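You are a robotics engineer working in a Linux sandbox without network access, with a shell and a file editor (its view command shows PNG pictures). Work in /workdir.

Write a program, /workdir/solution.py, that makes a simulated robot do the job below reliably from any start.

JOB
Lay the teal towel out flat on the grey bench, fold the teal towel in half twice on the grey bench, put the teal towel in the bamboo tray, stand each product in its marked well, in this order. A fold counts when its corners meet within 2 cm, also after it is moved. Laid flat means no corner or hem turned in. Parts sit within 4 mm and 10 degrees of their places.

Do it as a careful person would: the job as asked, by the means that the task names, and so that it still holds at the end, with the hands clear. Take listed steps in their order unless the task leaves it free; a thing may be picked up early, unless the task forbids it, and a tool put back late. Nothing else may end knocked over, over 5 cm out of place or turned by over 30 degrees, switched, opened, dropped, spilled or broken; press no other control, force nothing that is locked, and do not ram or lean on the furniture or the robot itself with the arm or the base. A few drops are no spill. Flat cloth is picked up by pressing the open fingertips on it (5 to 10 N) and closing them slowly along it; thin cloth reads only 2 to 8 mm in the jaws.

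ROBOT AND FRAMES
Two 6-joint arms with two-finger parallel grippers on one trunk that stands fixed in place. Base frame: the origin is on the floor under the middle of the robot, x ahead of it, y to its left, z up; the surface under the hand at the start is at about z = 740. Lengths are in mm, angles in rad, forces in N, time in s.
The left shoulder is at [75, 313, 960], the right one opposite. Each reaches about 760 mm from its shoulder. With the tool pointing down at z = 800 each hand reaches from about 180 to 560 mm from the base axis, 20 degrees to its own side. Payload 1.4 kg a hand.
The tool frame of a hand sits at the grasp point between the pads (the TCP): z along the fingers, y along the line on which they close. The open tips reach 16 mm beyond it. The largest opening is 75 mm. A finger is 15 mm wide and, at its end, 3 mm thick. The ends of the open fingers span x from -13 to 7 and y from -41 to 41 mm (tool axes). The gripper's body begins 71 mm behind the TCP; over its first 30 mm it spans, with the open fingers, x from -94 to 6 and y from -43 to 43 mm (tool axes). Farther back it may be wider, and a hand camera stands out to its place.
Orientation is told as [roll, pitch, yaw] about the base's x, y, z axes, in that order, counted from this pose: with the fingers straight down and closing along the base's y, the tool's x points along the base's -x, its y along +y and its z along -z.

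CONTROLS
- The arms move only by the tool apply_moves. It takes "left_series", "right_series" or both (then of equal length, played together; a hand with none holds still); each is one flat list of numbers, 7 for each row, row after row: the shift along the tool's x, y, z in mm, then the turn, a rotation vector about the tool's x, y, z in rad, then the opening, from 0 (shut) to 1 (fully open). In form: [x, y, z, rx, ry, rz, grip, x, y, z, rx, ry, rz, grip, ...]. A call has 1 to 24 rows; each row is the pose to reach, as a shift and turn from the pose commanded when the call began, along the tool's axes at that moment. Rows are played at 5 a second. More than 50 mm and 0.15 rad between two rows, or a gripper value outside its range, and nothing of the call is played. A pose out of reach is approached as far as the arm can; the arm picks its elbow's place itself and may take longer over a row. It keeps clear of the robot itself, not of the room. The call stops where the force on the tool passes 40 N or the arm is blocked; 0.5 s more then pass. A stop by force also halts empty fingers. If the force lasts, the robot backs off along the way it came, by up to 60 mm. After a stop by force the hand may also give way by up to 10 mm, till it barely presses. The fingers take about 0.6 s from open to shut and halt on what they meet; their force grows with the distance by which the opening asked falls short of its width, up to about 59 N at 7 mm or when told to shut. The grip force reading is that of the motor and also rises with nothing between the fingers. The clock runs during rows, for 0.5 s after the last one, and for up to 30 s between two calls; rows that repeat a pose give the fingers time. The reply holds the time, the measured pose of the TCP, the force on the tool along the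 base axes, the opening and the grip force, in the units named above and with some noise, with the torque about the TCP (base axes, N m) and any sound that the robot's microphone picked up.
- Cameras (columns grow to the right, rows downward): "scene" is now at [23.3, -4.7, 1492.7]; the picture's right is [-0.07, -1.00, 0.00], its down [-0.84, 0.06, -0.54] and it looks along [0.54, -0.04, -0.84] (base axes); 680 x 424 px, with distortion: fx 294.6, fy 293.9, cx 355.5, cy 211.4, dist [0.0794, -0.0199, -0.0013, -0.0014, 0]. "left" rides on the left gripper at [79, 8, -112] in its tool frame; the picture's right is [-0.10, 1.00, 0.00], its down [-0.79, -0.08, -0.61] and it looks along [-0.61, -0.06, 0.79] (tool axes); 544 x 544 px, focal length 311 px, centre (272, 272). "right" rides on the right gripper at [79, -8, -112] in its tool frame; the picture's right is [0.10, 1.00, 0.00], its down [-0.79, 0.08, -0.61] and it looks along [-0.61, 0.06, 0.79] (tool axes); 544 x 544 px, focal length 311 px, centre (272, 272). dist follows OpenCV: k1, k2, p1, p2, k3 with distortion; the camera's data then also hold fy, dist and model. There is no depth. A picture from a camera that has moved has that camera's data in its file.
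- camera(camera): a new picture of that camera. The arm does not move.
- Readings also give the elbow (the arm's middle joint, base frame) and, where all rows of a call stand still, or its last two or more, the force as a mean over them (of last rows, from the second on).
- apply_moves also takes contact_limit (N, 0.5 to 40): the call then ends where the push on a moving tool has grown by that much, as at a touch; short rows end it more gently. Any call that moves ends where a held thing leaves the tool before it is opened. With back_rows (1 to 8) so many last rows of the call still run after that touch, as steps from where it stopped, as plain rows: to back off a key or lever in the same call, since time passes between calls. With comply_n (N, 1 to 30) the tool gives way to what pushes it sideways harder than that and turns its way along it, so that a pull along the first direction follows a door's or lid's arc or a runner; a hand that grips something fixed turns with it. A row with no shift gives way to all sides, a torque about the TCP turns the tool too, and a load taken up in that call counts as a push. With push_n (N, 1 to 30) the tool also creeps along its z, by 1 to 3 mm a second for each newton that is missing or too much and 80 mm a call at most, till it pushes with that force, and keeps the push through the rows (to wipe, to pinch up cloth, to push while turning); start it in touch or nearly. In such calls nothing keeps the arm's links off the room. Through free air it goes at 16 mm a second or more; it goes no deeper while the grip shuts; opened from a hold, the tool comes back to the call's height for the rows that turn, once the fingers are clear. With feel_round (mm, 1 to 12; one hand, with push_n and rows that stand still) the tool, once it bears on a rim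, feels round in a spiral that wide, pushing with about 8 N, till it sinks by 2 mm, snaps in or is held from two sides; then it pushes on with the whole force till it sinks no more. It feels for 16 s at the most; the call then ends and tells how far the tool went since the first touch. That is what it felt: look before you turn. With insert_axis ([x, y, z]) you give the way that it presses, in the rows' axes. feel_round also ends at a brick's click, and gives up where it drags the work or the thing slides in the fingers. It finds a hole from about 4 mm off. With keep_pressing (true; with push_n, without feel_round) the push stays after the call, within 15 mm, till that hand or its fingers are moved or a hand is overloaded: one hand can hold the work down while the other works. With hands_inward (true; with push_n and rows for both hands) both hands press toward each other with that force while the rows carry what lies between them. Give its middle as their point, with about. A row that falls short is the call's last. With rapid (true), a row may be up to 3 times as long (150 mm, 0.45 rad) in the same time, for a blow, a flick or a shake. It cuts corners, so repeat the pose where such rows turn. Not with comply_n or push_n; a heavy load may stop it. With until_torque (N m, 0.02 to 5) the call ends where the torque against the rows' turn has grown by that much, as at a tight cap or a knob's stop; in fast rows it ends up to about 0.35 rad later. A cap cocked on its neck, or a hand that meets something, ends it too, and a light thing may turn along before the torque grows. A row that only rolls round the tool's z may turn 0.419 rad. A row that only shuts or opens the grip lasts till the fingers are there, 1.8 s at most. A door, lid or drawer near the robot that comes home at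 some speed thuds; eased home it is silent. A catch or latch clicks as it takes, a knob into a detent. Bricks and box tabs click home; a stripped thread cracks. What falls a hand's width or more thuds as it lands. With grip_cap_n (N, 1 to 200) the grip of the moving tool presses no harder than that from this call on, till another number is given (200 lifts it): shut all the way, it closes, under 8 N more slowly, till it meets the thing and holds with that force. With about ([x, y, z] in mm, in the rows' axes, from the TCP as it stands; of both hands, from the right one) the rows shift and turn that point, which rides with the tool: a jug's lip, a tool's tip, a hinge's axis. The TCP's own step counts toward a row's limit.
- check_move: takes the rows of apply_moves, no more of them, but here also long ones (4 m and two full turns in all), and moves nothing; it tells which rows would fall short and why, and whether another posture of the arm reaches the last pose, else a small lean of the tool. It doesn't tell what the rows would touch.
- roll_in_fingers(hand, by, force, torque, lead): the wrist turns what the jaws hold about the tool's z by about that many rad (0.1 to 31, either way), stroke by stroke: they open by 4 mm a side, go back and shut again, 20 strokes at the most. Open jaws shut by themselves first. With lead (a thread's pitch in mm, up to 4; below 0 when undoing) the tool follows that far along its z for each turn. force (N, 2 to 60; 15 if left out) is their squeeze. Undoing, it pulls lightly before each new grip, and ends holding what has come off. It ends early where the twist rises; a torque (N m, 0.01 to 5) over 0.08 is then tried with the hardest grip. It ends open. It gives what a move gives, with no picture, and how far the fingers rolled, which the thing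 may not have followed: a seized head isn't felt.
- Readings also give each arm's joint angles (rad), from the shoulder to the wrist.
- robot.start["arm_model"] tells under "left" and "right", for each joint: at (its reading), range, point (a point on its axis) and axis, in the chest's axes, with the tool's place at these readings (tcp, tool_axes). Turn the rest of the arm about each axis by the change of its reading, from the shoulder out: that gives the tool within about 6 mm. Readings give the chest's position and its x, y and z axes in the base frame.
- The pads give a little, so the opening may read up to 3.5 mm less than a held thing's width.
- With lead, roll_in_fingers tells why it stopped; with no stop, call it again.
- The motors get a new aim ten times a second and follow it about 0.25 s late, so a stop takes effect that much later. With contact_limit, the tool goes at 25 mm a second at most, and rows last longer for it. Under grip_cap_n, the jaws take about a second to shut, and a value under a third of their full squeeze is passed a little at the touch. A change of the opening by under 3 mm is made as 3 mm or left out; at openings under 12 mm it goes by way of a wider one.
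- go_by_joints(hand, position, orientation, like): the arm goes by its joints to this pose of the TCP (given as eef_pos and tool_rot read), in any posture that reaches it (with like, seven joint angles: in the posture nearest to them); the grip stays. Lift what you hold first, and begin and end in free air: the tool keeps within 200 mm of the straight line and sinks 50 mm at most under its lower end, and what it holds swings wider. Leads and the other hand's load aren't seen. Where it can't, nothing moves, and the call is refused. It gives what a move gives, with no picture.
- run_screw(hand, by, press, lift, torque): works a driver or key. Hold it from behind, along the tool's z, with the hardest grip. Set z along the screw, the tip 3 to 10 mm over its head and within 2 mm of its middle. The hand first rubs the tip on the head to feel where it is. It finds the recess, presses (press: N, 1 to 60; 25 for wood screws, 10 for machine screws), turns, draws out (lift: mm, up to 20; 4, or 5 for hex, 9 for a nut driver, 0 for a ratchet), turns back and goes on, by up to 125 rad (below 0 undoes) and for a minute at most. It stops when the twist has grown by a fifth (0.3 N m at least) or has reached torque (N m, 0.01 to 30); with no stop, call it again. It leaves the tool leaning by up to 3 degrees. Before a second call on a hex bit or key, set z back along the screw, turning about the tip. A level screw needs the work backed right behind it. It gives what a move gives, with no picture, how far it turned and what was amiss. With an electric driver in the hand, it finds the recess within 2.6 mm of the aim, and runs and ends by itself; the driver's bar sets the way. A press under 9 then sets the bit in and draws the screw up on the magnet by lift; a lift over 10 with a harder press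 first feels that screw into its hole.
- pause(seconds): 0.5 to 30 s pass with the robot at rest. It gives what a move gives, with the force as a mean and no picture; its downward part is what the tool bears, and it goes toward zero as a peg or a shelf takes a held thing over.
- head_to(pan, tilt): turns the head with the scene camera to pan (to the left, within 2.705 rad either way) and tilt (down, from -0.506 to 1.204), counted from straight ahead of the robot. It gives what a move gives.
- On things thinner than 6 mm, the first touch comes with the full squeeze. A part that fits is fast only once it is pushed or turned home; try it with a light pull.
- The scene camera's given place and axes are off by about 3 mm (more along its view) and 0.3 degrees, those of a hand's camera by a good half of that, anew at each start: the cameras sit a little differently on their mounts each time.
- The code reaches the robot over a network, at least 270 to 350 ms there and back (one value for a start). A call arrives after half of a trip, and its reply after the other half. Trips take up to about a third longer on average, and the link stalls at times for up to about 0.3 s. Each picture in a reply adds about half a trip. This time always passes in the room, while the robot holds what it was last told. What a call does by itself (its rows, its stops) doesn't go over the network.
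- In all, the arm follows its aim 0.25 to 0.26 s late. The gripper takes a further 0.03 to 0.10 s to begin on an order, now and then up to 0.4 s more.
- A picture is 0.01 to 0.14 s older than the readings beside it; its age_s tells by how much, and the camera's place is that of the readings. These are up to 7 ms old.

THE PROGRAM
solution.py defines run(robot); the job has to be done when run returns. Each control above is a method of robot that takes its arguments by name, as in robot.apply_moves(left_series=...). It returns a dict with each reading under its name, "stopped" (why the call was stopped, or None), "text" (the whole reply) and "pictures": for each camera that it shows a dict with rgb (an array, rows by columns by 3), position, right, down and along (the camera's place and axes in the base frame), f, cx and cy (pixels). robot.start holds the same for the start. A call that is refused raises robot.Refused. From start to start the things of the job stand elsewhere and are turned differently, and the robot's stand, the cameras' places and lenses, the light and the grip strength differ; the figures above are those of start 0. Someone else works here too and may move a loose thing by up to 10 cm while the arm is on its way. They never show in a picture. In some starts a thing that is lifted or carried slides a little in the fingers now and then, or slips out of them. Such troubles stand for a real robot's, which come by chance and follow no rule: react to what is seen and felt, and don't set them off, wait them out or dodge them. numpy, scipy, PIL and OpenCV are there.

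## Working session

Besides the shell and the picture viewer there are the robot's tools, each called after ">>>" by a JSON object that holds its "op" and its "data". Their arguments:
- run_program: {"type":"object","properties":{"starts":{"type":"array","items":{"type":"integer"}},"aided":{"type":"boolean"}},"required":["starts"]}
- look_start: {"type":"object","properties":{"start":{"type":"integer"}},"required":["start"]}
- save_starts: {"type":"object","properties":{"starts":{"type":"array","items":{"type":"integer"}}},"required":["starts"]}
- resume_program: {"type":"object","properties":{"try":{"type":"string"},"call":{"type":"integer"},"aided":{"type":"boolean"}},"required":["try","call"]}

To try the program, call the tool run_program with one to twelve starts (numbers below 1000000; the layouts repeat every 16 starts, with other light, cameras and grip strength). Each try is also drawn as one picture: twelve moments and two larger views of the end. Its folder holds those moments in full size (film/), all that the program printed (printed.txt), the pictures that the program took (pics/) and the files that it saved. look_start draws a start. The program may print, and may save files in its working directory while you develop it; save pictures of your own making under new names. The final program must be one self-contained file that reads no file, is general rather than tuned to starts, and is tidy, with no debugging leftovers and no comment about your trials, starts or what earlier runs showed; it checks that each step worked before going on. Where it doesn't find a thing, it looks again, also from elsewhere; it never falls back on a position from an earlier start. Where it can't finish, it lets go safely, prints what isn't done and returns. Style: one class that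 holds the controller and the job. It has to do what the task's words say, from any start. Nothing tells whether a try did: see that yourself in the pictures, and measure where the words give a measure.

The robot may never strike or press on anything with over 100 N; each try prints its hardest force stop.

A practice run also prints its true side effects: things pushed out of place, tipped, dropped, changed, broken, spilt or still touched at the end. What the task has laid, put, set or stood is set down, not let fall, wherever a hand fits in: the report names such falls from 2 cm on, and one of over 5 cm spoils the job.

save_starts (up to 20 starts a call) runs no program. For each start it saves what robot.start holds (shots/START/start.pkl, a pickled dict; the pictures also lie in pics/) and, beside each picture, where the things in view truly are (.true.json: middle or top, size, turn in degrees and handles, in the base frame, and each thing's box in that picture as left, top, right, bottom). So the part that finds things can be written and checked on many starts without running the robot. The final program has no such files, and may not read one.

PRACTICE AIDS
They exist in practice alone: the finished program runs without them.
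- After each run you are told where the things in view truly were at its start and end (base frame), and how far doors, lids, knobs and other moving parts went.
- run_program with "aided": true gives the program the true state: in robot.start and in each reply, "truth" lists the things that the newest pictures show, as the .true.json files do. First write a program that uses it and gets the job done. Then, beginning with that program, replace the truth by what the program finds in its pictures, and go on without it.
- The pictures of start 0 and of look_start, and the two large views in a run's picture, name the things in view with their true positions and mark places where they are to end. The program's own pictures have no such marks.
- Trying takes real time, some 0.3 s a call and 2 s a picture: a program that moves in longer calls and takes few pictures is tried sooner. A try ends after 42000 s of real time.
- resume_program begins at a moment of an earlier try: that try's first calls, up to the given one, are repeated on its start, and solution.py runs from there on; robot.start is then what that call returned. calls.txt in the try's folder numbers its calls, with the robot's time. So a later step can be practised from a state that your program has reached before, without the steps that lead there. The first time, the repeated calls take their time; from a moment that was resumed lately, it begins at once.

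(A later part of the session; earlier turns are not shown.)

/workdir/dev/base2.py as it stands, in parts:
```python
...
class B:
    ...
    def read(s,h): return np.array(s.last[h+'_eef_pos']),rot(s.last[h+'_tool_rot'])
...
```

>>> {"op": "run_program", "data": {"starts": [96,97,98,99,100,101,102,103,104,105,109,111], "aided": true}}

```text
start 96: the program ran to its end; ended at 530 s after 210 calls; force stops 1, the hardest at 54 N; side effects: none; picture: runs/067_start96/film.png
truly, at the start (base frame, mm): teal towel middle [404.0, 1.0, 758.0], its own corners [[280.0, -23.0, 743.0], [403.0, -98.0, 743.0], [526.0, -28.0, 743.0], [370.0, 110.0, 743.0]], 35% lying open; grey bench top [600.0, -55.0, 740.0], turned -90.0 degrees; facial tray top [399.0, -414.0, 745.0], turned -112.0 degrees; facial caddy middle [657.0, 210.0, 750.0], turned 38.0 degrees; small cleanser bottle middle [473.0, 266.0, 792.0], turned -85.0 degrees; small toner bottle middle [478.0, 198.0, 788.0], turned -85.0 degrees; small serum bottle middle [467.0, 334.0, 781.0], turned -85.0 degrees; small mask jar middle [410.0, 193.0, 769.0], turned -85.0 degrees; small cream jar middle [399.0, 328.0, 768.0], turned -85.0 degrees; small eye gel vial middle [405.0, 261.0, 776.0], turned -85.0 degrees; goods board middle [439.0, 263.0, 744.0], turned -85.0 degrees; bamboo tray middle [399.0, -414.0, 751.0], turned -112.0 degrees
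truly, at the end (base frame, mm): teal towel middle [371.0, -57.0, 743.0], its own corners [[526.0, -216.0, 743.0], [526.0, 100.0, 743.0], [212.0, 101.0, 743.0], [233.0, -194.0, 743.0]], 100% lying open; grey bench top [600.0, -55.0, 740.0], turned -90.0 degrees; facial tray top [399.0, -415.0, 745.0], turned -112.0 degrees; facial caddy middle [657.0, 210.0, 750.0], turned 38.0 degrees; small cleanser bottle middle [473.0, 266.0, 792.0], turned -85.0 degrees; small toner bottle middle [478.0, 198.0, 788.0], turned -85.0 degrees; small serum bottle middle [467.0, 334.0, 781.0], turned -85.0 degrees; small mask jar middle [410.0, 193.0, 769.0], turned -85.0 degrees; small cream jar middle [399.0, 328.0, 768.0], turned -85.0 degrees; small eye gel vial middle [405.0, 261.0, 776.0], turned -85.0 degrees; bamboo tray middle [399.0, -415.0, 751.0], turned -112.0 degrees; goods board middle [439.0, 263.0, 744.0], turned -85.0 degrees
33 94 99 f1 [[7,17],[-11,10]] m16 m5|AGAIN 168 47 45 98 f1 [[-3,1],[1,-38]] m43AGAIN 348 53 49 81 98 100 EXC RuntimeError('long')

start 97: the program ran to its end; ended at 585 s after 203 calls; force stops 0; side effects: none; picture: runs/067_start97/film.png
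truly, at the start (base frame, mm): teal towel middle [404.0, 1.0, 758.0], its own corners [[280.0, -23.0, 743.0], [403.0, -98.0, 743.0], [526.0, -28.0, 743.0], [370.0, 110.0, 743.0]], 35% lying open; grey bench top [600.0, -55.0, 740.0], turned -90.0 degrees; facial tray top [405.0, -368.0, 745.0], turned -71.0 degrees; facial caddy middle [634.0, 233.0, 750.0], turned 106.0 degrees; small cleanser bottle middle [462.0, 247.0, 792.0], turned -90.0 degrees; small toner bottle middle [463.0, 179.0, 788.0], turned -90.0 degrees; small serum bottle middle [461.0, 315.0, 781.0], turned -90.0 degrees; small mask jar middle [395.0, 178.0, 769.0], turned -90.0 degrees; small cream jar middle [393.0, 314.0, 768.0], turned -90.0 degrees; small eye gel vial middle [394.0, 246.0, 776.0], turned -90.0 degrees; goods board middle [428.0, 247.0, 744.0], turned -90.0 degrees; bamboo tray middle [405.0, -368.0, 751.0], turned -71.0 degrees
truly, at the end (base frame, mm): teal towel middle [324.0, -58.0, 748.0], its own corners [[245.0, 101.0, 749.0], [472.0, 49.0, 755.0], [384.0, -237.0, 743.0], [361.0, -155.0, 755.0]], 65% lying open; grey bench top [600.0, -55.0, 740.0], turned -90.0 degrees; facial tray top [405.0, -368.0, 745.0], turned -71.0 degrees; facial caddy middle [634.0, 233.0, 750.0], turned 106.0 degrees; small cleanser bottle middle [462.0, 247.0, 792.0], turned -90.0 degrees; small toner bottle middle [463.0, 179.0, 788.0], turned -90.0 degrees; small serum bottle middle [461.0, 315.0, 781.0], turned -90.0 degrees; small mask jar middle [395.0, 178.0, 769.0], turned -90.0 degrees; small cream jar middle [393.0, 314.0, 768.0], turned -90.0 degrees; small eye gel vial middle [394.0, 246.0, 776.0], turned -90.0 degrees; bamboo tray middle [405.0, -368.0, 751.0], turned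 -71.0 degrees; goods board middle [428.0, 247.0, 744.0], turned -90.0 degrees
33 86 89 90 91 99 f1 [[4,-47],[-8,-82]] m69AGAIN 221 48 38 38 65 45 62 EXC RuntimeError('long')

start 98: the program ran to its end; ended at 539 s after 213 calls; force stops 0; side effects: none; picture: runs/067_start98/film.png
truly, at the start (base frame, mm): teal towel middle [404.0, 1.0, 758.0], its own corners [[280.0, -23.0, 743.0], [403.0, -98.0, 743.0], [526.0, -28.0, 743.0], [370.0, 110.0, 743.0]], 35% lying open; grey bench top [600.0, -55.0, 740.0], turned -90.0 degrees; facial tray top [349.0, -353.0, 745.0], turned -75.0 degrees; facial caddy middle [654.0, 155.0, 750.0], turned 75.0 degrees; small cleanser bottle middle [466.0, 233.0, 792.0], turned -92.0 degrees; small toner bottle middle [464.0, 165.0, 788.0], turned -92.0 degrees; small serum bottle middle [467.0, 301.0, 781.0], turned -92.0 degrees; small mask jar middle [396.0, 167.0, 769.0], turned -92.0 degrees; small cream jar middle [400.0, 303.0, 768.0], turned -92.0 degrees; small eye gel vial middle [398.0, 235.0, 776.0], turned -92.0 degrees; goods board middle [432.0, 234.0, 744.0], turned -92.0 degrees; bamboo tray middle [349.0, -353.0, 751.0], turned -75.0 degrees
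truly, at the end (base frame, mm): teal towel middle [353.0, -34.0, 746.0], its own corners [[213.0, -198.0, 748.0], [198.0, 113.0, 747.0], [385.0, 68.0, 743.0], [441.0, -177.0, 743.0]], 81% lying open; grey bench top [600.0, -55.0, 740.0], turned -90.0 degrees; facial tray top [349.0, -353.0, 745.0], turned -75.0 degrees; facial caddy middle [654.0, 155.0, 750.0], turned 75.0 degrees; small cleanser bottle middle [466.0, 233.0, 792.0], turned -92.0 degrees; small toner bottle middle [464.0, 165.0, 788.0], turned -92.0 degrees; small serum bottle middle [467.0, 301.0, 781.0], turned -92.0 degrees; small mask jar middle [396.0, 167.0, 769.0], turned -92.0 degrees; small cream jar middle [400.0, 303.0, 768.0], turned -92.0 degrees; small eye gel vial middle [398.0, 235.0, 776.0], turned -92.0 degrees; bamboo tray middle [349.0, -353.0, 751.0], turned -75.0 degrees; goods board middle [432.0, 234.0, 744.0], turned -92.0 degrees
33 96 f1 [[8,-3],[-12,4]] m13 m16| [[8,0],[-4,7],[-14,-4]] 23 m27| [[8,-1],[0,6],[-10,6]] 19 m22|TRAY [[12,-21],[9,-16],[-2,-15]] 24 m29|AGAIN 326 41 80 81 81 EXC RuntimeError('long')

start 99: the program ran to its end; ended at 554 s after 212 calls; force stops 0; side effects: none; picture: runs/067_start99/film.png
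truly, at the start (base frame, mm): teal towel middle [404.0, 1.0, 758.0], its own corners [[280.0, -23.0, 743.0], [403.0, -98.0, 743.0], [526.0, -28.0, 743.0], [370.0, 110.0, 743.0]], 35% lying open; grey bench top [600.0, -55.0, 740.0], turned -90.0 degrees; facial tray top [434.0, -433.0, 745.0], turned -121.0 degrees; facial caddy middle [640.0, 126.0, 750.0], turned -130.0 degrees; small cleanser bottle middle [474.0, 276.0, 792.0], turned -84.0 degrees; small toner bottle middle [482.0, 208.0, 788.0], turned -84.0 degrees; small serum bottle middle [467.0, 344.0, 781.0], turned -84.0 degrees; small mask jar middle [414.0, 201.0, 769.0], turned -84.0 degrees; small cream jar middle [399.0, 336.0, 768.0], turned -84.0 degrees; small eye gel vial middle [407.0, 268.0, 776.0], turned -84.0 degrees; goods board middle [441.0, 272.0, 744.0], turned -84.0 degrees; bamboo tray middle [434.0, -433.0, 751.0], turned -121.0 degrees
truly, at the end (base frame, mm): teal towel middle [358.0, -130.0, 747.0], its own corners [[242.0, 42.0, 743.0], [547.0, -37.0, 745.0], [346.0, -226.0, 743.0], [193.0, -251.0, 743.0]], 80% lying open; grey bench top [600.0, -55.0, 740.0], turned -90.0 degrees; facial tray top [434.0, -433.0, 745.0], turned -121.0 degrees; facial caddy middle [640.0, 126.0, 750.0], turned -130.0 degrees; small cleanser bottle middle [474.0, 276.0, 792.0], turned -84.0 degrees; small toner bottle middle [482.0, 208.0, 788.0], turned -84.0 degrees; small serum bottle middle [467.0, 344.0, 781.0], turned -84.0 degrees; small mask jar middle [414.0, 201.0, 769.0], turned -84.0 degrees; small cream jar middle [399.0, 336.0, 768.0], turned -84.0 degrees; small eye gel vial middle [407.0, 268.0, 776.0], turned -84.0 degrees; bamboo tray middle [434.0, -433.0, 751.0],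 turned -121.0 degrees; goods board middle [441.0, 272.0, 744.0], turned -84.0 degrees
33 93 98 f1 [[5,8],[-13,14]] m21 m6| [[7,9],[11,16],[-128,-100]] 181 m107|AGAIN 221 31 42 40 36 36 79 EXC RuntimeError('long')

start 100: the program ran to its end; ended at 526 s after 207 calls; force stops 0; side effects: none; picture: runs/067_start100/film.png
truly, at the start (base frame, mm): teal towel middle [404.0, 1.0, 758.0], its own corners [[280.0, -23.0, 743.0], [403.0, -98.0, 743.0], [526.0, -28.0, 743.0], [370.0, 110.0, 743.0]], 35% lying open; grey bench top [600.0, -55.0, 740.0], turned -90.0 degrees; facial tray top [365.0, -434.0, 745.0], turned -77.0 degrees; facial caddy middle [647.0, 181.0, 750.0], turned 169.0 degrees; small cleanser bottle middle [468.0, 219.0, 792.0], turned -97.0 degrees; small toner bottle middle [460.0, 152.0, 788.0], turned -97.0 degrees; small serum bottle middle [477.0, 287.0, 781.0], turned -97.0 degrees; small mask jar middle [392.0, 160.0, 769.0], turned -97.0 degrees; small cream jar middle [409.0, 295.0, 768.0], turned -97.0 degrees; small eye gel vial middle [401.0, 228.0, 776.0], turned -97.0 degrees; goods board middle [435.0, 223.0, 744.0], turned -97.0 degrees
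truly, at the end (base frame, mm): teal towel middle [334.0, -61.0, 745.0], its own corners [[462.0, 113.0, 743.0], [491.0, -202.0, 752.0], [238.0, -229.0, 768.0], [299.0, 77.0, 751.0]], 84% lying open; grey bench top [600.0, -55.0, 740.0], turned -90.0 degrees; facial tray top [365.0, -434.0, 745.0], turned -77.0 degrees; facial caddy middle [647.0, 181.0, 750.0], turned 169.0 degrees; small cleanser bottle middle [468.0, 219.0, 792.0], turned -97.0 degrees; small toner bottle middle [460.0, 152.0, 788.0], turned -97.0 degrees; small serum bottle middle [477.0, 287.0, 781.0], turned -97.0 degrees; small mask jar middle [392.0, 160.0, 769.0], turned -97.0 degrees; small cream jar middle [409.0, 295.0, 768.0], turned -97.0 degrees; small eye gel vial middle [401.0, 228.0, 776.0], turned -97.0 degrees; bamboo tray middle [365.0, -434.0, 751.0], turned -77.0 degrees; goods board middle [435.0, 223.0, 744.0], turned -97.0 degrees
33 91 99 f1 [[10,16],[-10,16]] m21 m4| [[8,16],[4,17],[-110,-115]] 177 m112|AGAIN 212 44 65 31 80 81 EXC RuntimeError('long')

start 101: the program ran to its end; ended at 542 s after 201 calls; force stops 0; side effects: none; picture: runs/067_start101/film.png
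truly, at the start (base frame, mm): teal towel middle [404.0, 1.0, 758.0], its own corners [[280.0, -23.0, 743.0], [403.0, -98.0, 743.0], [526.0, -28.0, 743.0], [370.0, 110.0, 743.0]], 35% lying open; grey bench top [600.0, -55.0, 740.0], turned -90.0 degrees; facial tray top [400.0, -438.0, 745.0], turned -100.0 degrees; facial caddy middle [677.0, 196.0, 750.0], turned 147.0 degrees; small cleanser bottle middle [485.0, 214.0, 792.0], turned -98.0 degrees; small toner bottle middle [476.0, 147.0, 788.0], turned -98.0 degrees; small serum bottle middle [495.0, 282.0, 781.0], turned -98.0 degrees; small mask jar middle [408.0, 157.0, 769.0], turned -98.0 degrees; small cream jar middle [427.0, 291.0, 768.0], turned -98.0 degrees; small eye gel vial middle [418.0, 224.0, 776.0], turned -98.0 degrees; goods board middle [452.0, 219.0, 744.0], turned -98.0 degrees; bamboo tray middle [400.0, -438.0, 751.0], turned -100.0 degrees
truly, at the end (base frame, mm): teal towel middle [341.0, -32.0, 745.0], its own corners [[246.0, -213.0, 748.0], [143.0, 68.0, 740.0], [435.0, 144.0, 772.0], [533.0, -144.0, 743.0]], 92% lying open; grey bench top [600.0, -55.0, 740.0], turned -90.0 degrees; facial tray top [400.0, -438.0, 745.0], turned -100.0 degrees; facial caddy middle [677.0, 196.0, 750.0], turned 147.0 degrees; small cleanser bottle middle [485.0, 215.0, 792.0], turned -98.0 degrees; small toner bottle middle [476.0, 147.0, 788.0], turned -98.0 degrees; small serum bottle middle [495.0, 282.0, 781.0], turned -98.0 degrees; small mask jar middle [409.0, 157.0, 769.0], turned -98.0 degrees; small cream jar middle [427.0, 292.0, 768.0], turned -98.0 degrees; small eye gel vial middle [418.0, 224.0, 776.0], turned -98.0 degrees; bamboo tray middle [400.0, -438.0, 751.0], turned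 -100.0 degrees; goods board middle [452.0, 220.0, 744.0], turned -98.0 degrees
33 90 97 f1 [[5,13],[-16,17]] m23 m4| [[4,16],[9,14],[-124,-120]] 190 m117|AGAIN 219 33 34 33 89 EXC RuntimeError('long')

start 102: the program ran to its end; ended at 568 s after 223 calls; force stops 0; side effects: none; picture: runs/067_start102/film.png
truly, at the start (base frame, mm): teal towel middle [404.0, 1.0, 758.0], its own corners [[280.0, -23.0, 743.0], [403.0, -98.0, 743.0], [526.0, -28.0, 743.0], [370.0, 110.0, 743.0]], 35% lying open; grey bench top [600.0, -55.0, 740.0], turned -90.0 degrees; facial tray top [407.0, -380.0, 745.0], turned -73.0 degrees; facial caddy middle [656.0, 152.0, 750.0], turned 155.0 degrees; small cleanser bottle middle [472.0, 240.0, 792.0], turned -99.0 degrees; small toner bottle middle [461.0, 173.0, 788.0], turned -99.0 degrees; small serum bottle middle [482.0, 307.0, 781.0], turned -99.0 degrees; small mask jar middle [394.0, 183.0, 769.0], turned -99.0 degrees; small cream jar middle [415.0, 318.0, 768.0], turned -99.0 degrees; small eye gel vial middle [405.0, 250.0, 776.0], turned -99.0 degrees; bamboo tray middle [407.0, -380.0, 751.0], turned -73.0 degrees; goods board middle [438.0, 245.0, 744.0], turned -99.0 degrees
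truly, at the end (base frame, mm): teal towel middle [373.0, -92.0, 748.0], its own corners [[324.0, 111.0, 743.0], [580.0, -66.0, 750.0], [358.0, -267.0, 786.0], [296.0, -144.0, 743.0]], 81% lying open; grey bench top [600.0, -55.0, 740.0], turned -90.0 degrees; facial tray top [406.0, -378.0, 745.0], turned -72.0 degrees; facial caddy middle [656.0, 152.0, 750.0], turned 155.0 degrees; small cleanser bottle middle [472.0, 240.0, 792.0], turned -99.0 degrees; small toner bottle middle [461.0, 173.0, 788.0], turned -99.0 degrees; small serum bottle middle [482.0, 307.0, 781.0], turned -99.0 degrees; small mask jar middle [394.0, 183.0, 769.0], turned -99.0 degrees; small cream jar middle [415.0, 318.0, 768.0], turned -99.0 degrees; small eye gel vial middle [405.0, 250.0, 776.0], turned -99.0 degrees; bamboo tray middle [406.0, -378.0, 751.0], turned -72.0 degrees; goods board middle [438.0, 245.0, 744.0], turned -99.0 degrees
33 78 85 87 97 99 f1 [[3,-14],[-15,1]] m17 m12| [[7,-9],[2,0],[-9,-2]] 17 m22| [[8,-9],[4,-2],[-9,3]] 21 m26| [[8,-10],[5,-2],[-7,3]] 19 m18|AGAIN 375 41 71 80 EXC RuntimeError('long')

start 103: the program ran to its end; ended at 554 s after 215 calls; force stops 0; side effects: none; picture: runs/067_start103/film.png
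truly, at the start (base frame, mm): teal towel middle [404.0, 1.0, 758.0], its own corners [[280.0, -23.0, 743.0], [403.0, -98.0, 743.0], [526.0, -28.0, 743.0], [370.0, 110.0, 743.0]], 35% lying open; grey bench top [600.0, -55.0, 740.0], turned -90.0 degrees; facial tray top [343.0, -437.0, 745.0], turned -107.0 degrees; facial caddy middle [676.0, 226.0, 750.0], turned -130.0 degrees; small cleanser bottle middle [477.0, 212.0, 792.0], turned -97.0 degrees; small toner bottle middle [470.0, 144.0, 788.0], turned -97.0 degrees; small serum bottle middle [494.0, 355.0, 773.0], turned -131.0 degrees; small mask jar middle [402.0, 152.0, 769.0], turned -97.0 degrees; small cream jar middle [418.0, 287.0, 768.0], turned -97.0 degrees; small eye gel vial middle [410.0, 219.0, 776.0], turned -97.0 degrees; goods board middle [444.0, 216.0, 744.0], turned -97.0 degrees
truly, at the end (base frame, mm): teal towel middle [408.0, -69.0, 743.0], its own corners [[255.0, 85.0, 743.0], [563.0, 89.0, 743.0], [556.0, -227.0, 747.0], [253.0, -217.0, 743.0]], 98% lying open; grey bench top [600.0, -55.0, 740.0], turned -90.0 degrees; facial tray top [343.0, -437.0, 745.0], turned -107.0 degrees; facial caddy middle [676.0, 226.0, 750.0], turned -130.0 degrees; small cleanser bottle middle [479.0, 212.0, 792.0], turned -96.0 degrees; small toner bottle middle [472.0, 144.0, 788.0], turned -96.0 degrees; small serum bottle middle [494.0, 355.0, 773.0], turned -131.0 degrees; small mask jar middle [404.0, 151.0, 769.0], turned -96.0 degrees; small cream jar middle [418.0, 286.0, 768.0], turned -96.0 degrees; small eye gel vial middle [411.0, 219.0, 776.0], turned -96.0 degrees; bamboo tray middle [343.0, -437.0, 751.0], turned -107.0 degrees; goods board middle [445.0, 215.0, 744.0],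 turned -96.0 degrees
33 81 98 99 f1 [[-6,15],[-9,6]] m11 m17| [[-3,17],[3,4],[-17,-1]] 23 m24| [[-1,17],[5,7],[-8,13]] 17 m18| [[-1,17],[6,10],[-8,12]] 17 m20|TRAY [[1,5],[8,-4],[-14,-2]] 23 m24|AGAIN 372 47 95 98 99 96 EXC RuntimeError('long')

start 104: the program ran to its end; ended at 521 s after 209 calls; force stops 0; side effects: none; picture: runs/067_start104/film.png
truly, at the start (base frame, mm): teal towel middle [404.0, 1.0, 758.0], its own corners [[280.0, -23.0, 743.0], [403.0, -98.0, 743.0], [526.0, -28.0, 743.0], [370.0, 110.0, 743.0]], 35% lying open; grey bench top [600.0, -55.0, 740.0], turned -90.0 degrees; facial tray top [355.0, -404.0, 745.0], turned -66.0 degrees; facial caddy middle [671.0, 267.0, 750.0], turned -167.0 degrees; small cleanser bottle middle [465.0, 250.0, 792.0], turned -95.0 degrees; small toner bottle middle [458.0, 182.0, 788.0], turned -95.0 degrees; small serum bottle middle [471.0, 318.0, 781.0], turned -95.0 degrees; small mask jar middle [391.0, 189.0, 769.0], turned -95.0 degrees; small cream jar middle [403.0, 324.0, 768.0], turned -95.0 degrees; small eye gel vial middle [397.0, 256.0, 776.0], turned -95.0 degrees; goods board middle [431.0, 253.0, 744.0], turned -95.0 degrees; bamboo tray middle [355.0, -404.0, 751.0], turned -66.0 degrees
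truly, at the end (base frame, mm): teal towel middle [354.0, -58.0, 746.0], its own corners [[417.0, 141.0, 747.0], [339.0, 34.0, 743.0], [267.0, -262.0, 751.0], [541.0, -138.0, 743.0]], 78% lying open; grey bench top [600.0, -55.0, 740.0], turned -90.0 degrees; facial tray top [355.0, -404.0, 745.0], turned -66.0 degrees; facial caddy middle [671.0, 267.0, 750.0], turned -167.0 degrees; small cleanser bottle middle [465.0, 250.0, 792.0], turned -95.0 degrees; small toner bottle middle [458.0, 182.0, 788.0], turned -95.0 degrees; small serum bottle middle [471.0, 318.0, 781.0], turned -95.0 degrees; small mask jar middle [391.0, 189.0, 769.0], turned -95.0 degrees; small cream jar middle [403.0, 324.0, 768.0], turned -95.0 degrees; small eye gel vial middle [397.0, 256.0, 776.0], turned -95.0 degrees; bamboo tray middle [355.0, -404.0, 751.0], turned -66.0 degrees; goods board middle [431.0, 253.0, 744.0], turned -95.0 degrees
33 89 98 f1 [[5,3],[-11,13]] m19 m4| [[8,8],[21,1],[-94,-92]] 148 m88|AGAIN 213 55 74 82 78 79 79 79 75 EXC RuntimeError('long')

start 105: the program ran to its end; ended at 525 s after 173 calls; force stops 1, the hardest at 40 N; side effects: facial tray was pushed out of place; picture: runs/067_start105/film.png
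truly, at the start (base frame, mm): teal towel middle [404.0, -49.0, 758.0], its own corners [[280.0, -73.0, 743.0], [403.0, -148.0, 743.0], [526.0, -78.0, 743.0], [370.0, 60.0, 743.0]], 35% lying open; grey bench top [600.0, -105.0, 740.0], turned -90.0 degrees; facial tray top [383.0, -418.0, 745.0], turned -87.0 degrees; facial caddy middle [637.0, 104.0, 750.0], turned -6.0 degrees; small cleanser bottle middle [482.0, 204.0, 792.0], turned -89.0 degrees; small toner bottle middle [483.0, 136.0, 788.0], turned -89.0 degrees; small serum bottle middle [480.0, 272.0, 781.0], turned -89.0 degrees; small mask jar middle [415.0, 135.0, 769.0], turned -89.0 degrees; small cream jar middle [412.0, 271.0, 768.0], turned -89.0 degrees; small eye gel vial middle [414.0, 203.0, 776.0], turned -89.0 degrees; bamboo tray middle [383.0, -418.0, 751.0], turned -87.0 degrees; goods board middle [448.0, 204.0, 744.0], turned -89.0 degrees
truly, at the end (base frame, mm): teal towel middle [435.0, -172.0, 762.0], its own corners [[406.0, -114.0, 777.0], [474.0, -223.0, 753.0], [384.0, -95.0, 743.0], [318.0, -298.0, 802.0]], 41% lying open; grey bench top [600.0, -105.0, 740.0], turned -90.0 degrees; facial tray top [421.0, -230.0, 745.0], turned -46.0 degrees; facial caddy middle [637.0, 104.0, 750.0], turned -6.0 degrees; small cleanser bottle middle [482.0, 204.0, 792.0], turned -89.0 degrees; small toner bottle middle [483.0, 136.0, 788.0], turned -89.0 degrees; small serum bottle middle [480.0, 272.0, 781.0], turned -89.0 degrees; small mask jar middle [415.0, 135.0, 769.0], turned -89.0 degrees; small cream jar middle [412.0, 271.0, 768.0], turned -89.0 degrees; small eye gel vial middle [414.0, 203.0, 776.0], turned -89.0 degrees; bamboo tray middle [421.0, -230.0, 751.0],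 turned -46.0 degrees; goods board middle [448.0, 204.0, 744.0], turned -89.0 degrees
33 42 48 27 35 40 34 71 41 EXC RuntimeError('long')

start 109: the program ran to its end; ended at 553 s after 222 calls; force stops 0; side effects: none; picture: runs/067_start109/film.png
truly, at the start (base frame, mm): teal towel middle [404.0, 101.0, 758.0], its own corners [[280.0, 77.0, 743.0], [403.0, 2.0, 743.0], [526.0, 72.0, 743.0], [370.0, 210.0, 743.0]], 35% lying open; grey bench top [600.0, 45.0, 740.0], turned -90.0 degrees; facial tray top [360.0, -261.0, 745.0], turned -110.0 degrees; facial caddy middle [668.0, 263.0, 750.0], turned 71.0 degrees; small cleanser bottle middle [466.0, 339.0, 792.0], turned -94.0 degrees; small toner bottle middle [461.0, 271.0, 788.0], turned -94.0 degrees; small serum bottle middle [471.0, 407.0, 781.0], turned -94.0 degrees; small mask jar middle [393.0, 276.0, 769.0], turned -94.0 degrees; small cream jar middle [373.0, 459.0, 764.0], turned 179.0 degrees; small eye gel vial middle [398.0, 344.0, 776.0], turned -94.0 degrees; bamboo tray middle [360.0, -261.0, 751.0], turned -110.0 degrees; goods board middle [432.0, 341.0, 744.0], turned -94.0 degrees
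truly, at the end (base frame, mm): teal towel middle [354.0, 8.0, 747.0], its own corners [[510.0, 81.0, 743.0], [500.0, 85.0, 748.0], [192.0, 55.0, 753.0], [199.0, 65.0, 746.0]], 49% lying open; grey bench top [600.0, 45.0, 740.0], turned -90.0 degrees; facial tray top [360.0, -261.0, 745.0], turned -110.0 degrees; facial caddy middle [668.0, 263.0, 750.0], turned 71.0 degrees; small cleanser bottle middle [466.0, 339.0, 792.0], turned -94.0 degrees; small toner bottle middle [461.0, 271.0, 788.0], turned -94.0 degrees; small serum bottle middle [471.0, 407.0, 781.0], turned -94.0 degrees; small mask jar middle [393.0, 276.0, 769.0], turned -94.0 degrees; small cream jar middle [373.0, 459.0, 764.0], turned 179.0 degrees; small eye gel vial middle [398.0, 344.0, 776.0], turned -94.0 degrees; goods board middle [432.0, 341.0, 744.0], turned -94.0 degrees; bamboo tray middle [360.0, -261.0, 751.0], turned -110.0 degrees
34 90 97 f1 [[5,2],[-12,6]] m10 m6| [[7,4],[9,11],[-23,14]] 32 m38| [[7,5],[11,11],[-12,15]] 23 m30|AGAIN 272 38 63 86 98 100 f1 [[10,-9],[-11,4]] m12 m17|AGAIN 552 EXC RuntimeError('long')

start 111: the program ran to its end; ended at 581 s after 224 calls; force stops 0; side effects: none; picture: runs/067_start111/film.png
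truly, at the start (base frame, mm): teal towel middle [404.0, 1.0, 758.0], its own corners [[280.0, -23.0, 743.0], [403.0, -98.0, 743.0], [526.0, -28.0, 743.0], [370.0, 110.0, 743.0]], 35% lying open; grey bench top [600.0, -55.0, 740.0], turned -90.0 degrees; facial tray top [351.0, -432.0, 745.0], turned -81.0 degrees; facial caddy middle [666.0, 119.0, 750.0], turned 67.0 degrees; small cleanser bottle middle [485.0, 246.0, 792.0], turned -91.0 degrees; small toner bottle middle [484.0, 178.0, 788.0], turned -91.0 degrees; small serum bottle middle [486.0, 314.0, 781.0], turned -91.0 degrees; small mask jar middle [416.0, 179.0, 769.0], turned -91.0 degrees; small cream jar middle [418.0, 315.0, 768.0], turned -91.0 degrees; small eye gel vial middle [417.0, 247.0, 776.0], turned -91.0 degrees; goods board middle [451.0, 247.0, 744.0], turned -91.0 degrees
truly, at the end (base frame, mm): teal towel middle [376.0, -36.0, 748.0], its own corners [[534.0, 75.0, 772.0], [453.0, -193.0, 743.0], [233.0, -175.0, 746.0], [292.0, 30.0, 743.0]], 67% lying open; grey bench top [600.0, -55.0, 740.0], turned -90.0 degrees; facial tray top [351.0, -432.0, 745.0], turned -81.0 degrees; facial caddy middle [666.0, 119.0, 750.0], turned 67.0 degrees; small cleanser bottle middle [485.0, 246.0, 792.0], turned -91.0 degrees; small toner bottle middle [484.0, 178.0, 788.0], turned -91.0 degrees; small serum bottle middle [486.0, 314.0, 781.0], turned -91.0 degrees; small mask jar middle [416.0, 179.0, 769.0], turned -91.0 degrees; small cream jar middle [418.0, 315.0, 768.0], turned -91.0 degrees; small eye gel vial middle [417.0, 247.0, 776.0], turned -91.0 degrees; bamboo tray middle [351.0, -432.0, 751.0], turned -81.0 degrees; goods board middle [451.0, 247.0, 744.0], turned -91.0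 degrees
33 91 98 f1 [[5,12],[-10,9]] m14 m4| [[5,18],[7,16],[-85,-101]] 149 m101|AGAIN 220 47 58 35 60 65 EXC RuntimeError('long')
```

```bash
cd /workdir; for s in 96 102 109; do echo == $s; grep -E "^TW|slide|>>" runs/067_start$s/out.txt | cut -c1-250 | head -32; done
```

```text
== 96
TW 2 [[248.0, -208.0, 748.0], [408.0, -224.0, 748.0], [446.0, 89.0, 748.0], [295.0, 107.0, 748.0]] [161. 314. 152. 318.] 0.524 [[260.0, -203.0, 743.0], [242.0, -208.0, 756.0], [283.0, 103.0, 755.0], [294.0, 113.0, 745.0]]
67 156.2 carry/travel/slide r tips [349.4 -58.3 796.5] err [0.4 0.6 2.5] [ 0.2  0.1 -0. ] F [-1.4, -1.6, 1.5] gap 74.9
68 157.4 press/slide/fold_twice r tips [348.8 -58.  765.2] err [-0.2  1.   2.2] [ 0.   0.2 -0.1] F [0.5, 0.8, 1.1] gap 74.9
69 159.0 press/slide/fold_twice r tips [350.2 -57.8 751.8] err [ 0.9  2.1 11.8] [ 0.3 -0.1 -0.2] F [0.6, 0.3, 5.6] gap 74.9
70 163.3 carry/slide/fold_twice r tips [ 359.5 -113.8  751.9] err [11.1 12.4 11.9] [ 2.7 -2.3  0.5] F [2.8, 2.5, 7.0] gap 74.7
71 164.7 carry/rise/slide r tips [ 356.9 -112.   809.8] err [-2.4  1.5 -2.2] [ 1.2  0.7 -0.1] F [-2.7, -2.6, -2.7] gap 74.9
TW 2 [[228.0, -205.0, 748.0], [506.0, -185.0, 748.0], [495.0, -31.0, 748.0], [195.0, -51.0, 748.0]] [279. 154. 301. 158.] 0.473 [[198.0, -64.0, 743.0], [189.0, -49.0, 756.0], [491.0, -27.0, 753.0], [501.0, -37.0, 745.0]]
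TW 4 [[227.0, -203.0, 752.0], [504.0, -184.0, 752.0], [493.0, -32.0, 752.0], [193.0, -51.0, 752.0]] [278. 153. 300. 155.] 0.469 [[198.0, -64.0, 743.0], [189.0, -49.0, 756.0], [491.0, -27.0, 753.0], [501.0, -37.0, 745.0]]
TW 4 [[226.0, -204.0, 752.0], [503.0, -184.0, 752.0], [492.0, -31.0, 752.0], [193.0, -51.0, 752.0]] [277. 153. 300. 157.] 0.468 [[198.0, -64.0, 743.0], [189.0, -49.0, 756.0], [491.0, -27.0, 753.0], [501.0, -37.0, 745.0]]
     >> ['stopped in row 6 (right hand): the held thing left the tool; the commanded pose is now the measured one']
     >> ['stopped in row 4 (right hand): the held thing left the tool; the commanded pose is now the measured one']
     >> ['stopped in row 6 (right hand): the held thing left the tool; the commanded pose is now the measured one']
     >> ['stopped in row 1 (right hand): the force on the tool passed its limit at 54 N (the readings are from after the stop); the commanded pose is now the measured one']
TW 2 [[243.0, -218.0, 748.0], [393.0, -231.0, 748.0], [438.0, 73.0, 748.0], [263.0, 91.0, 748.0]] [150. 307. 176. 309.] 0.528 [[239.0, -221.0, 743.0], [259.0, 94.0, 746.0], [297.0, 90.0, 751.0], [238.0, -218.0, 755.0]]
TW 4 [[243.0, -218.0, 752.0], [392.0, -230.0, 752.0], [437.0, 72.0, 752.0], [262.0, 90.0, 752.0]] [149. 306. 175. 309.] 0.524 [[239.0, -221.0, 743.0], [259.0, 94.0, 746.0], [297.0, 90.0, 751.0], [238.0, -218.0, 755.0]]
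TW 4 [[242.0, -217.0, 752.0], [391.0, -230.0, 752.0], [436.0, 72.0, 752.0], [261.0, 90.0, 752.0]] [149. 305. 175. 308.] 0.523 [[239.0, -221.0, 743.0], [259.0, 94.0, 746.0], [297.0, 90.0, 751.0], [238.0, -218.0, 755.0]]
     >> ['stopped in row 2 (right hand): the held thing left the tool; the commanded pose is now the measured one']
== 102
     >> ["right hand out of reach, approached as far as the arm can: row 2 (row 2: the arm would meet the robot's body; short by 16.0 mm and 0.0 rad)"]
TW 2 [[253.0, -210.0, 748.0], [405.0, -236.0, 748.0], [449.0, 78.0, 748.0], [294.0, 96.0, 748.0]] [154. 317. 155. 309.] 0.508 [[256.0, -213.0, 743.0], [270.0, -218.0, 760.0], [297.0, 83.0, 750.0], [300.0, 98.0, 743.0]]
94 241.5 carry/travel/slide r tips [350.9 -69.7 793.7] err [ 0.8 -1.7 -0.3] [ 0.2 -0.4 -0.4] F [0.6, -1.0, 0.2] gap 74.9
95 242.8 press/slide/fold_twice r tips [351.2 -70.5 761.8] err [ 1.2 -2.4 -1.2] [ 0.  -0.1 -0.5] F [0.6, 0.2, 1.1] gap 74.9
96 244.4 press/slide/fold_twice r tips [350.6 -68.5 743.7] err [ 1.8 -2.7  3.7] [ 0.  -0.1 -0.2] F [-0.3, -1.2, 2.6] gap 74.9
97 248.7 carry/slide/fold_twice r tips [ 349.5 -118.6  742.6] err [2.1 4.3 2.6] [ 0.9 -0.1  0.4] F [1.4, 1.6, 2.9] gap 74.9
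98 250.2 carry/rise/slide r tips [ 347.5 -117.8  798. ] err [-1.8  0.6 -4.6] [ 0.4  0.9 -0.1] F [-5.0, -3.6, -0.9] gap 74.9
TW 2 [[205.0, -192.0, 748.0], [509.0, -199.0, 748.0], [511.0, -50.0, 748.0], [211.0, -38.0, 748.0]] [304. 149. 301. 155.] 0.486 [[215.0, -36.0, 743.0], [212.0, -51.0, 760.0], [506.0, -46.0, 751.0], [521.0, -47.0, 743.0]]
TW 2 [[267.0, -186.0, 748.0], [421.0, -187.0, 748.0], [425.0, -33.0, 748.0], [272.0, -32.0, 748.0]] [154. 153. 153. 155.] 0.261 [[277.0, -31.0, 743.0], [270.0, -40.0, 753.0], [275.0, -31.0, 757.0], [286.0, -33.0, 762.0]]
TW 4 [[268.0, -187.0, 752.0], [421.0, -187.0, 752.0], [425.0, -35.0, 752.0], [272.0, -33.0, 752.0]] [153. 152. 153. 154.] 0.259 [[277.0, -31.0, 743.0], [270.0, -40.0, 753.0], [275.0, -31.0, 757.0], [286.0, -33.0, 762.0]]
TW 4 [[270.0, -198.0, 752.0], [418.0, -186.0, 752.0], [404.0, -39.0, 752.0], [249.0, -48.0, 752.0]] [149. 148. 155. 151.] 0.249 [[255.0, -45.0, 743.0], [248.0, -55.0, 750.0], [251.0, -47.0, 755.0], [264.0, -41.0, 761.0]]
TW 4 [[273.0, -212.0, 752.0], [416.0, -182.0, 752.0], [384.0, -38.0, 752.0], [232.0, -65.0, 752.0]] [146. 148. 155. 152.] 0.245 [[237.0, -63.0, 743.0], [231.0, -74.0, 750.0], [232.0, -66.0, 756.0], [243.0, -59.0, 761.0]]
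143 358.5 carry/travel/slide r tips [ 327.9 -123.4  805.2] err [1.8 0.8 3.2] [ 0.2 -0.1 -0.4] F [3.6, 3.1, 0.1] gap 74.9
144 359.9 press/slide/stow r tips [ 327.5 -123.3  772.7] err [1.3 1.  1.7] [ 0.2 -0.2 -0.3] F [-0.1, -0.5, 0.9] gap 74.9
145 361.5 press/slide/stow r tips [ 326.1 -124.5  751.6] err [1.3 0.7 3.6] [ 0.2  0.  -0.3] F [-0.5, 0.0, 2.6] gap 74.9
146 364.4 carry/slide/stow r tips [330.  -52.7 752.7] err [-0.5 -8.3  4.7] [-1.   0.4 -0.2] F [-2.5, -4.7, 2.5] gap 74.9
147 365.8 carry/rise/slide r tips [329.8 -56.9 809.1] err [-0.2 -3.9 -3.6] [-0.7  0.2 -0.3] F [0.9, 1.1, -2.5] gap 74.9
TW 4 [[282.0, -149.0, 752.0], [424.0, -111.0, 752.0], [388.0, 30.0, 752.0], [235.0, -3.0, 752.0]] [148. 146. 157. 154.] 0.248 [[241.0, 1.0, 743.0], [235.0, -10.0, 750.0], [236.0, -3.0, 756.0], [247.0, 5.0, 761.0]]
TW 4 [[280.0, -147.0, 752.0], [423.0, -110.0, 752.0], [387.0, 32.0, 752.0], [233.0, -1.0, 752.0]] [148. 146. 157. 153.] 0.248 [[241.0, 1.0, 743.0], [235.0, -10.0, 750.0], [236.0, -3.0, 756.0], [247.0, 5.0, 761.0]]
     >> ['stopped in row 10 (left hand): the held thing left the tool; the commanded pose is now the measured one']
== 109
TW 2 [[243.0, -55.0, 748.0], [389.0, -90.0, 748.0], [468.0, 218.0, 748.0], [318.0, 243.0, 748.0]] [150. 318. 152. 307.] 0.505 [[242.0, -50.0, 749.0], [239.0, -54.0, 763.0], [308.0, 239.0, 759.0], [317.0, 249.0, 744.0]]
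68 162.2 carry/travel/slide r tips [352.8  77.7 795.6] err [-1.7 -1.5  1.6] [-0.4  0.1 -0.2] F [-0.8, -2.0, -0.3] gap 75.0
69 163.4 press/slide/fold_twice r tips [354.9  81.1 765.7] err [0.3 1.9 2.7] [ 0.1 -0.4 -0. ] F [-2.8, -3.2, -0.4] gap 75.0
70 165.0 press/slide/fold_twice r tips [354.7  79.8 750. ] err [ 0.5  2.3 10. ] [ 0.2 -0.5 -0.1] F [2.2, 3.6, 4.8] gap 75.0
71 169.2 carry/slide/fold_twice r tips [350.8  10.2 748.7] err [ 3.7 11.8  8.7] [ 2.2 -0.9  0.3] F [0.2, 1.8, 3.5] gap 74.9
72 170.7 carry/rise/slide r tips [348.6   9.8 807.6] err [-1.9 -0.6 -1.1] [ 0.4  1.  -0.1] F [-6.7, -5.9, 0.2] gap 75.0
TW 2 [[199.0, -54.0, 748.0], [508.0, -74.0, 748.0], [504.0, 78.0, 748.0], [205.0, 94.0, 748.0]] [310. 152. 299. 148.] 0.489 [[206.0, 94.0, 747.0], [203.0, 97.0, 760.0], [500.0, 84.0, 755.0], [509.0, 76.0, 744.0]]
TW 2 [[274.0, -55.0, 748.0], [420.0, -65.0, 748.0], [445.0, 83.0, 748.0], [282.0, 107.0, 748.0]] [147. 150. 165. 162.] 0.269 [[285.0, 97.0, 743.0], [279.0, 102.0, 752.0], [277.0, 109.0, 757.0], [309.0, 108.0, 768.0]]
TW 4 [[272.0, -54.0, 752.0], [418.0, -64.0, 752.0], [443.0, 83.0, 752.0], [282.0, 106.0, 752.0]] [146. 149. 163. 161.] 0.266 [[285.0, 97.0, 743.0], [279.0, 102.0, 752.0], [277.0, 109.0, 757.0], [309.0, 108.0, 768.0]]
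TW 4 [[274.0, -65.0, 752.0], [417.0, -62.0, 752.0], [420.0, 82.0, 752.0], [259.0, 95.0, 752.0]] [142. 144. 161. 160.] 0.258 [[266.0, 86.0, 743.0], [259.0, 91.0, 750.0], [255.0, 97.0, 755.0], [278.0, 101.0, 764.0]]
TW 4 [[276.0, -79.0, 752.0], [416.0, -58.0, 752.0], [402.0, 82.0, 752.0], [239.0, 76.0, 752.0]] [142. 141. 163. 159.] 0.254 [[247.0, 69.0, 743.0], [240.0, 73.0, 750.0], [235.0, 79.0, 755.0], [258.0, 85.0, 765.0]]
TW 4 [[275.0, -79.0, 752.0], [417.0, -57.0, 752.0], [401.0, 82.0, 752.0], [238.0, 76.0, 752.0]] [143. 140. 162. 159.] 0.254 [[247.0, 69.0, 743.0], [240.0, 73.0, 750.0], [235.0, 79.0, 755.0], [258.0, 85.0, 765.0]]
TW 2 [[252.0, -76.0, 748.0], [404.0, -100.0, 748.0], [456.0, 211.0, 748.0], [301.0, 231.0, 748.0]] [154. 316. 156. 310.] 0.512 [[301.0, 237.0, 743.0], [296.0, 227.0, 748.0], [258.0, -85.0, 753.0], [250.0, -74.0, 746.0]]
215 539.4 carry/travel/slide r tips [353.   66.7 796.8] err [-0.4  0.2  2.8] [ 0.1  0.1 -0.3] F [0.6, 0.8, 0.0] gap 74.5
216 540.8 press/slide/fold_twice r tips [353.1  66.7 768.2] err [-0.2  0.1  5.2] [ 0.1 -0.  -0.3] F [-7.8, -10.5, 0.1] gap 74.5
217 542.4 press/slide/fold_twice r tips [354.1  67.9 750.2] err [ 0.4  1.3 10.2] [ 0.5 -0.3 -0.2] F [-0.1, -0.4, 3.4] gap 74.5
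218 546.6 carry/slide/fold_twice r tips [350.8   9.2 749.1] err [ 3.7 10.8  9.1] [ 2.2 -1.1  0.5] F [0.5, 2.6, 3.2] gap 74.4
219 548.0 carry/rise/slide r tips [349.1  10.8 807.6] err [-1.4  1.4 -1.6] [0.5 0.8 0.1] F [-2.0, -2.9, -1.1] gap 74.5
TW 2 [[230.0, -91.0, 748.0], [504.0, -73.0, 748.0], [505.0, 78.0, 748.0], [200.0, 61.0, 748.0]] [276. 151. 305. 154.] 0.472 [[510.0, 81.0, 743.0], [500.0, 85.0, 748.0], [192.0, 55.0, 753.0], [199.0, 65.0, 746.0]]
TW 4 [[229.0, -90.0, 752.0], [502.0, -72.0, 752.0], [503.0, 78.0, 752.0], [200.0, 61.0, 752.0]] [274. 150. 303. 154.] 0.467 [[510.0, 81.0, 743.0], [500.0, 85.0, 748.0], [192.0, 55.0, 753.0], [199.0, 65.0, 746.0]]
```

```bash
cd /workdir && python3 - <<'EOF'
import glob,re,numpy as np
for f in sorted(glob.glob('runs/06[37]_*/out.txt')):
    L=open(f).read().split('\n'); W=[]; flat=None
    for l in L:
        if l.startswith('FLAT'): flat=l.split('] ')[-1]; W=[]
        if l.startswith('W '): W.append(re.sub(r'\s+',' ',l[2:]).replace('None','').replace('[ ','[').replace('. ',' ').replace('.]',']'))
        m=re.match(r'TW (f1|2) (\[\[.*?\]\])',l)
        if m and flat:
            q=np.array(eval(m[2])); print(f[5:17],flat.replace('.0',''),'->',q[[0,3],0],'\n    ',' | '.join(w[0]+re.sub(r'\.\d','',w[w.index('['):]) for w in W[:4])); flat=None
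EOF
```

```text
063_start65/ [[220, -192], [221, 118]] -> [288. 294.] 
     l[290 113 744 ]  [79 -17 69] [19 10] | r[289 -196 744 ]  [80 15 70] [17 0] | l[291 113 744 ]  [53 -24 39] [19 10] | r[289 -197 744 ]  [51 9 40] [17 0]
063_start65/ [[221, -193], [214, 119]] -> [286. 295.] 
     l[287 119 744 ]  [79 -16 70] [17 5] | r[285 -190 744 ]  [86 14 70] [16 0] | l[288 120 744 ]  [54 -20 39] [17 5] | r[287 -192 744 ]  [53 12 42] [16 0]
063_start66/ [[218, -182], [214, 123]] -> [277. 296.] 
     l[290 133 744 ]  [81 -31 71] [17 0] | r[279 -173 744 ]  [91 6 67] [19 -0] | l[292 133 744 ]  [54 -24 42] [17 0] | r[279 -172 744 ]  [54 13 40] [19 -0]
063_start66/ [[222, -183], [220, 120]] -> [287. 282.] 
     l[277 115 744 ]  [95 -17 74] [19 5] | r[283 -187 744 ]  [86 19 73] [16 -0] | l[279 115 744 ]  [56 -27 46] [19 5] | r[282 -187 744 ]  [56 11 43] [16 -0]
063_start67/ [[196, -265], [232, 36]] -> [258. 315.] 
     l[309 42 744 ]  [77 -28 72] [22 35] | r[263 -257 744 ]  [89 9 72] [16 -0] | l[311 41 744 ]  [51 -32 41] [22 35] | r[264 -256 744 ]  [55 4 42] [16 -0]
063_start68/ [[215, -205], [223, 96]] -> [277. 296.] 
     l[292 91 744 ]  [81 -24 69] [19 15] | r[276 -214 744 ]  [89 13 71] [17 -0] | l[294 92 744 ]  [50 -26 40] [19 15] | r[276 -214 744 ]  [54 7 42] [17 -0]
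063_start70/ [[222, -210], [215, 95]] -> [301. 296.] 
     l[289 97 744 ]  [79 -17 71] [17 5] | r[294 -209 744 ]  [76 14 71] [17 -0] | l[291 97 744 ]  [52 -22 38] [17 5] | r[293 -206 744 ]  [54 7 43] [17 -0]
063_start70/ [[224, -213], [221, 96]] -> [294. 294.] 
     l[290 92 744 ]  [83 -18 73] [17 15] | r[291 -214 744 ]  [78 17 72] [17 -0] | l[292 92 744 ]  [57 -27 42] [17 15] | r[291 -212 744 ]  [52 7 41] [17 -0]
063_start72/ [[229, -219], [228, 94]] -> [273. 304.] 
     l[295 84 744 ]  [78 -16 71] [18 15] | r[280 -218 744 ]  [91 19 68] [18 -0] | l[297 81 744 ]  [55 -25 41] [18 15] | r[280 -220 744 ]  [55 13 40] [18 -0]
063_start74/ [[223, -204], [222, 98]] -> [274. 294.] 
     l[290 97 744 ]  [80 -24 67] [20 10] | r[277 -208 744 ]  [90 11 70] [17 20] | l[291 93 744 ]  [56 -21 37] [20 10] | r[276 -210 744 ]  [54 11 41] [17 20]
063_start76/ [[222, -228], [219, 76]] -> [291. 296.] 
     l[292 75 744 ]  [77 -22 70] [20 15] | r[290 -235 744 ]  [79 17 71] [17 -0] | l[294 75 744 ]  [53 -24 41] [20 15] | r[289 -236 744 ]  [50 11 40] [17 -0]
063_start77/ [[217, -81], [224, 224]] -> [274. 305.] 
     l[298 234 744 ]  [73 -32 71] [17 -0] | r[274 -77 744 ]  [91 11 71] [22 15] | l[299 231 744 ]  [51 -23 40] [17 -0] | r[271 -75 744 ]  [58 15 41] [22 15]
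063_start77/ [[233, -70], [216, 233]] -> [291. 285.] 
     l[276 218 744 ]  [85 -20 70] [17 -0] | r[290 -84 744 ]  [86 16 71] [21 20] | l[277 215 744 ]  [50 -22 40] [17 -0] | r[292 -83 744 ]  [51 9 41] [21 20]
063_start79/ [[219, -206], [216, 95]] -> [278. 297.] 
     l[291 101 744 ]  [77 -25 69] [16 5] | r[282 -210 744 ]  [88 14 72] [17 -0] | l[291 99 744 ]  [52 -18 38] [16 5] | r[283 -212 744 ]  [53 14 41] [17 -0]
067_start100 [[222, -204], [216, 100]] -> [265. 284.] 
     l[292 107 744 ]  [75 -31 71] [17 5] | r[278 -201 744 ]  [81 5 72] [16 -0] | l[292 107 744 ]  [51 -24 40] [17 5] | r[280 -203 744 ]  [41 13 43] [16 -0]
067_start101 [[228, -205], [215, 98]] -> [270. 276.] 
     l[287 111 744 ]  [79 -35 71] [21 5] | r[281 -200 744 ]  [81 11 72] [18 -0] | l[287 110 744 ]  [56 -27 41] [21 5] | r[282 -200 744 ]  [39 18 41] [18 -0]
067_start102 [[218, -214], [218, 93]] -> [253. 294.] 
     l[287 101 744 ]  [80 -27 71] [21 15] | r[272 -209 744 ]  [84 13 71] [16 -0] | l[291 98 744 ]  [50 -27 40] [21 15] | r[263 -209 744 ]  [50 10 41] [16 -0]
067_start103 [[231, -217], [209, 89]] -> [273. 278.] 
     l[274 100 744 ]  [83 -22 70] [19 15] | r[288 -217 744 ]  [76 21 71] [17 -0] | l[276 103 744 ]  [50 -27 38] [19 15] | r[288 -217 744 ]  [39 14 41] [17 -0]
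067_start104 [[222, -204], [217, 102]] -> [264. 282.] 
     l[291 99 744 ]  [75 -29 72] [21 10] | r[270 -204 744 ]  [89 12 72] [20 -0] | l[293 97 744 ]  [50 -26 40] [21 10] | r[272 -206 744 ]  [41 19 43] [20 -0]
067_start109 [[213, -82], [224, 213]] -> [243. 318.] 
     l[304 244 744 ]  [70 -49 71] [16 0] | r[257 -70 744 ]  [91 6 71] [20 15] | l[307 243 744 ]  [49 -26 39] [16 0] | r[253 -66 744 ]  [45 18 43] [20 15]
067_start109 [[213, -81], [227, 228]] -> [252. 301.] 
     l[293 232 744 ]  [78 -42 71] [19 0] | r[255 -77 744 ]  [95 -1 70] [18 10] | l[295 229 744 ]  [48 -32 40] [19 0] | r[256 -76 744 ]  [43 12 41] [18 10]
067_start111 [[218, -202], [213, 103]] -> [260. 293.] 
     l[289 114 744 ]  [78 -39 70] [17 5] | r[269 -196 744 ]  [91 -1 72] [18 -0] | l[289 111 744 ]  [55 -21 40] [17 5] | r[273 -199 744 ]  [39 15 41] [18 -0]
067_start96/ [[218, -208], [222, 96]] -> [248. 295.] 
     l[289 107 744 ]  [81 -35 71] [18 15] | r[267 -207 744 ]  [86 6 72] [16 -0] | l[291 108 744 ]  [50 -27 40] [18 15] | r[269 -209 744 ]  [39 11 41] [16 -0]
067_start96/ [[206, -185], [192, 116]] -> [243. 263.] 
     l[255 99 744 ]  [112 -8 68] [19 0] | r[268 -214 744 ]  [97 22 69] [14 -0] | l[263 97 744 ]  [52 -12 37] [19 0] | r[258 -222 744 ]  [53 15 39] [14 -0]
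067_start97/ [[225, -207], [221, 102]] -> [274. 276.] 
     l[289 122 744 ]  [78 -28 71] [18 10] | r[277 -189 744 ]  [82 8 71] [17 -0] | l[290 121 744 ]  [51 -22 40] [18 10] | r[277 -189 744 ]  [41 13 42] [17 -0]
067_start98/ [[243, -171], [250, 121]] -> [273. 295.] 
     l[289 119 744 ]  [80 -36 71] [20 20] | r[266 -178 744 ]  [84 4 71] [17 -0] | l[291 118 744 ]  [49 -30 41] [20 20] | r[265 -176 744 ]  [41 4 40] [17 -0]
067_start99/ [[220, -247], [214, 57]] -> [267. 306.] 
     l[296 56 744 ]  [72 -25 73] [18 15] | r[276 -252 744 ]  [80 10 71] [16 -0] | l[297 54 744 ]  [55 -23 42] [18 15] | r[275 -252 744 ]  [40 12 41] [16 -0]
```

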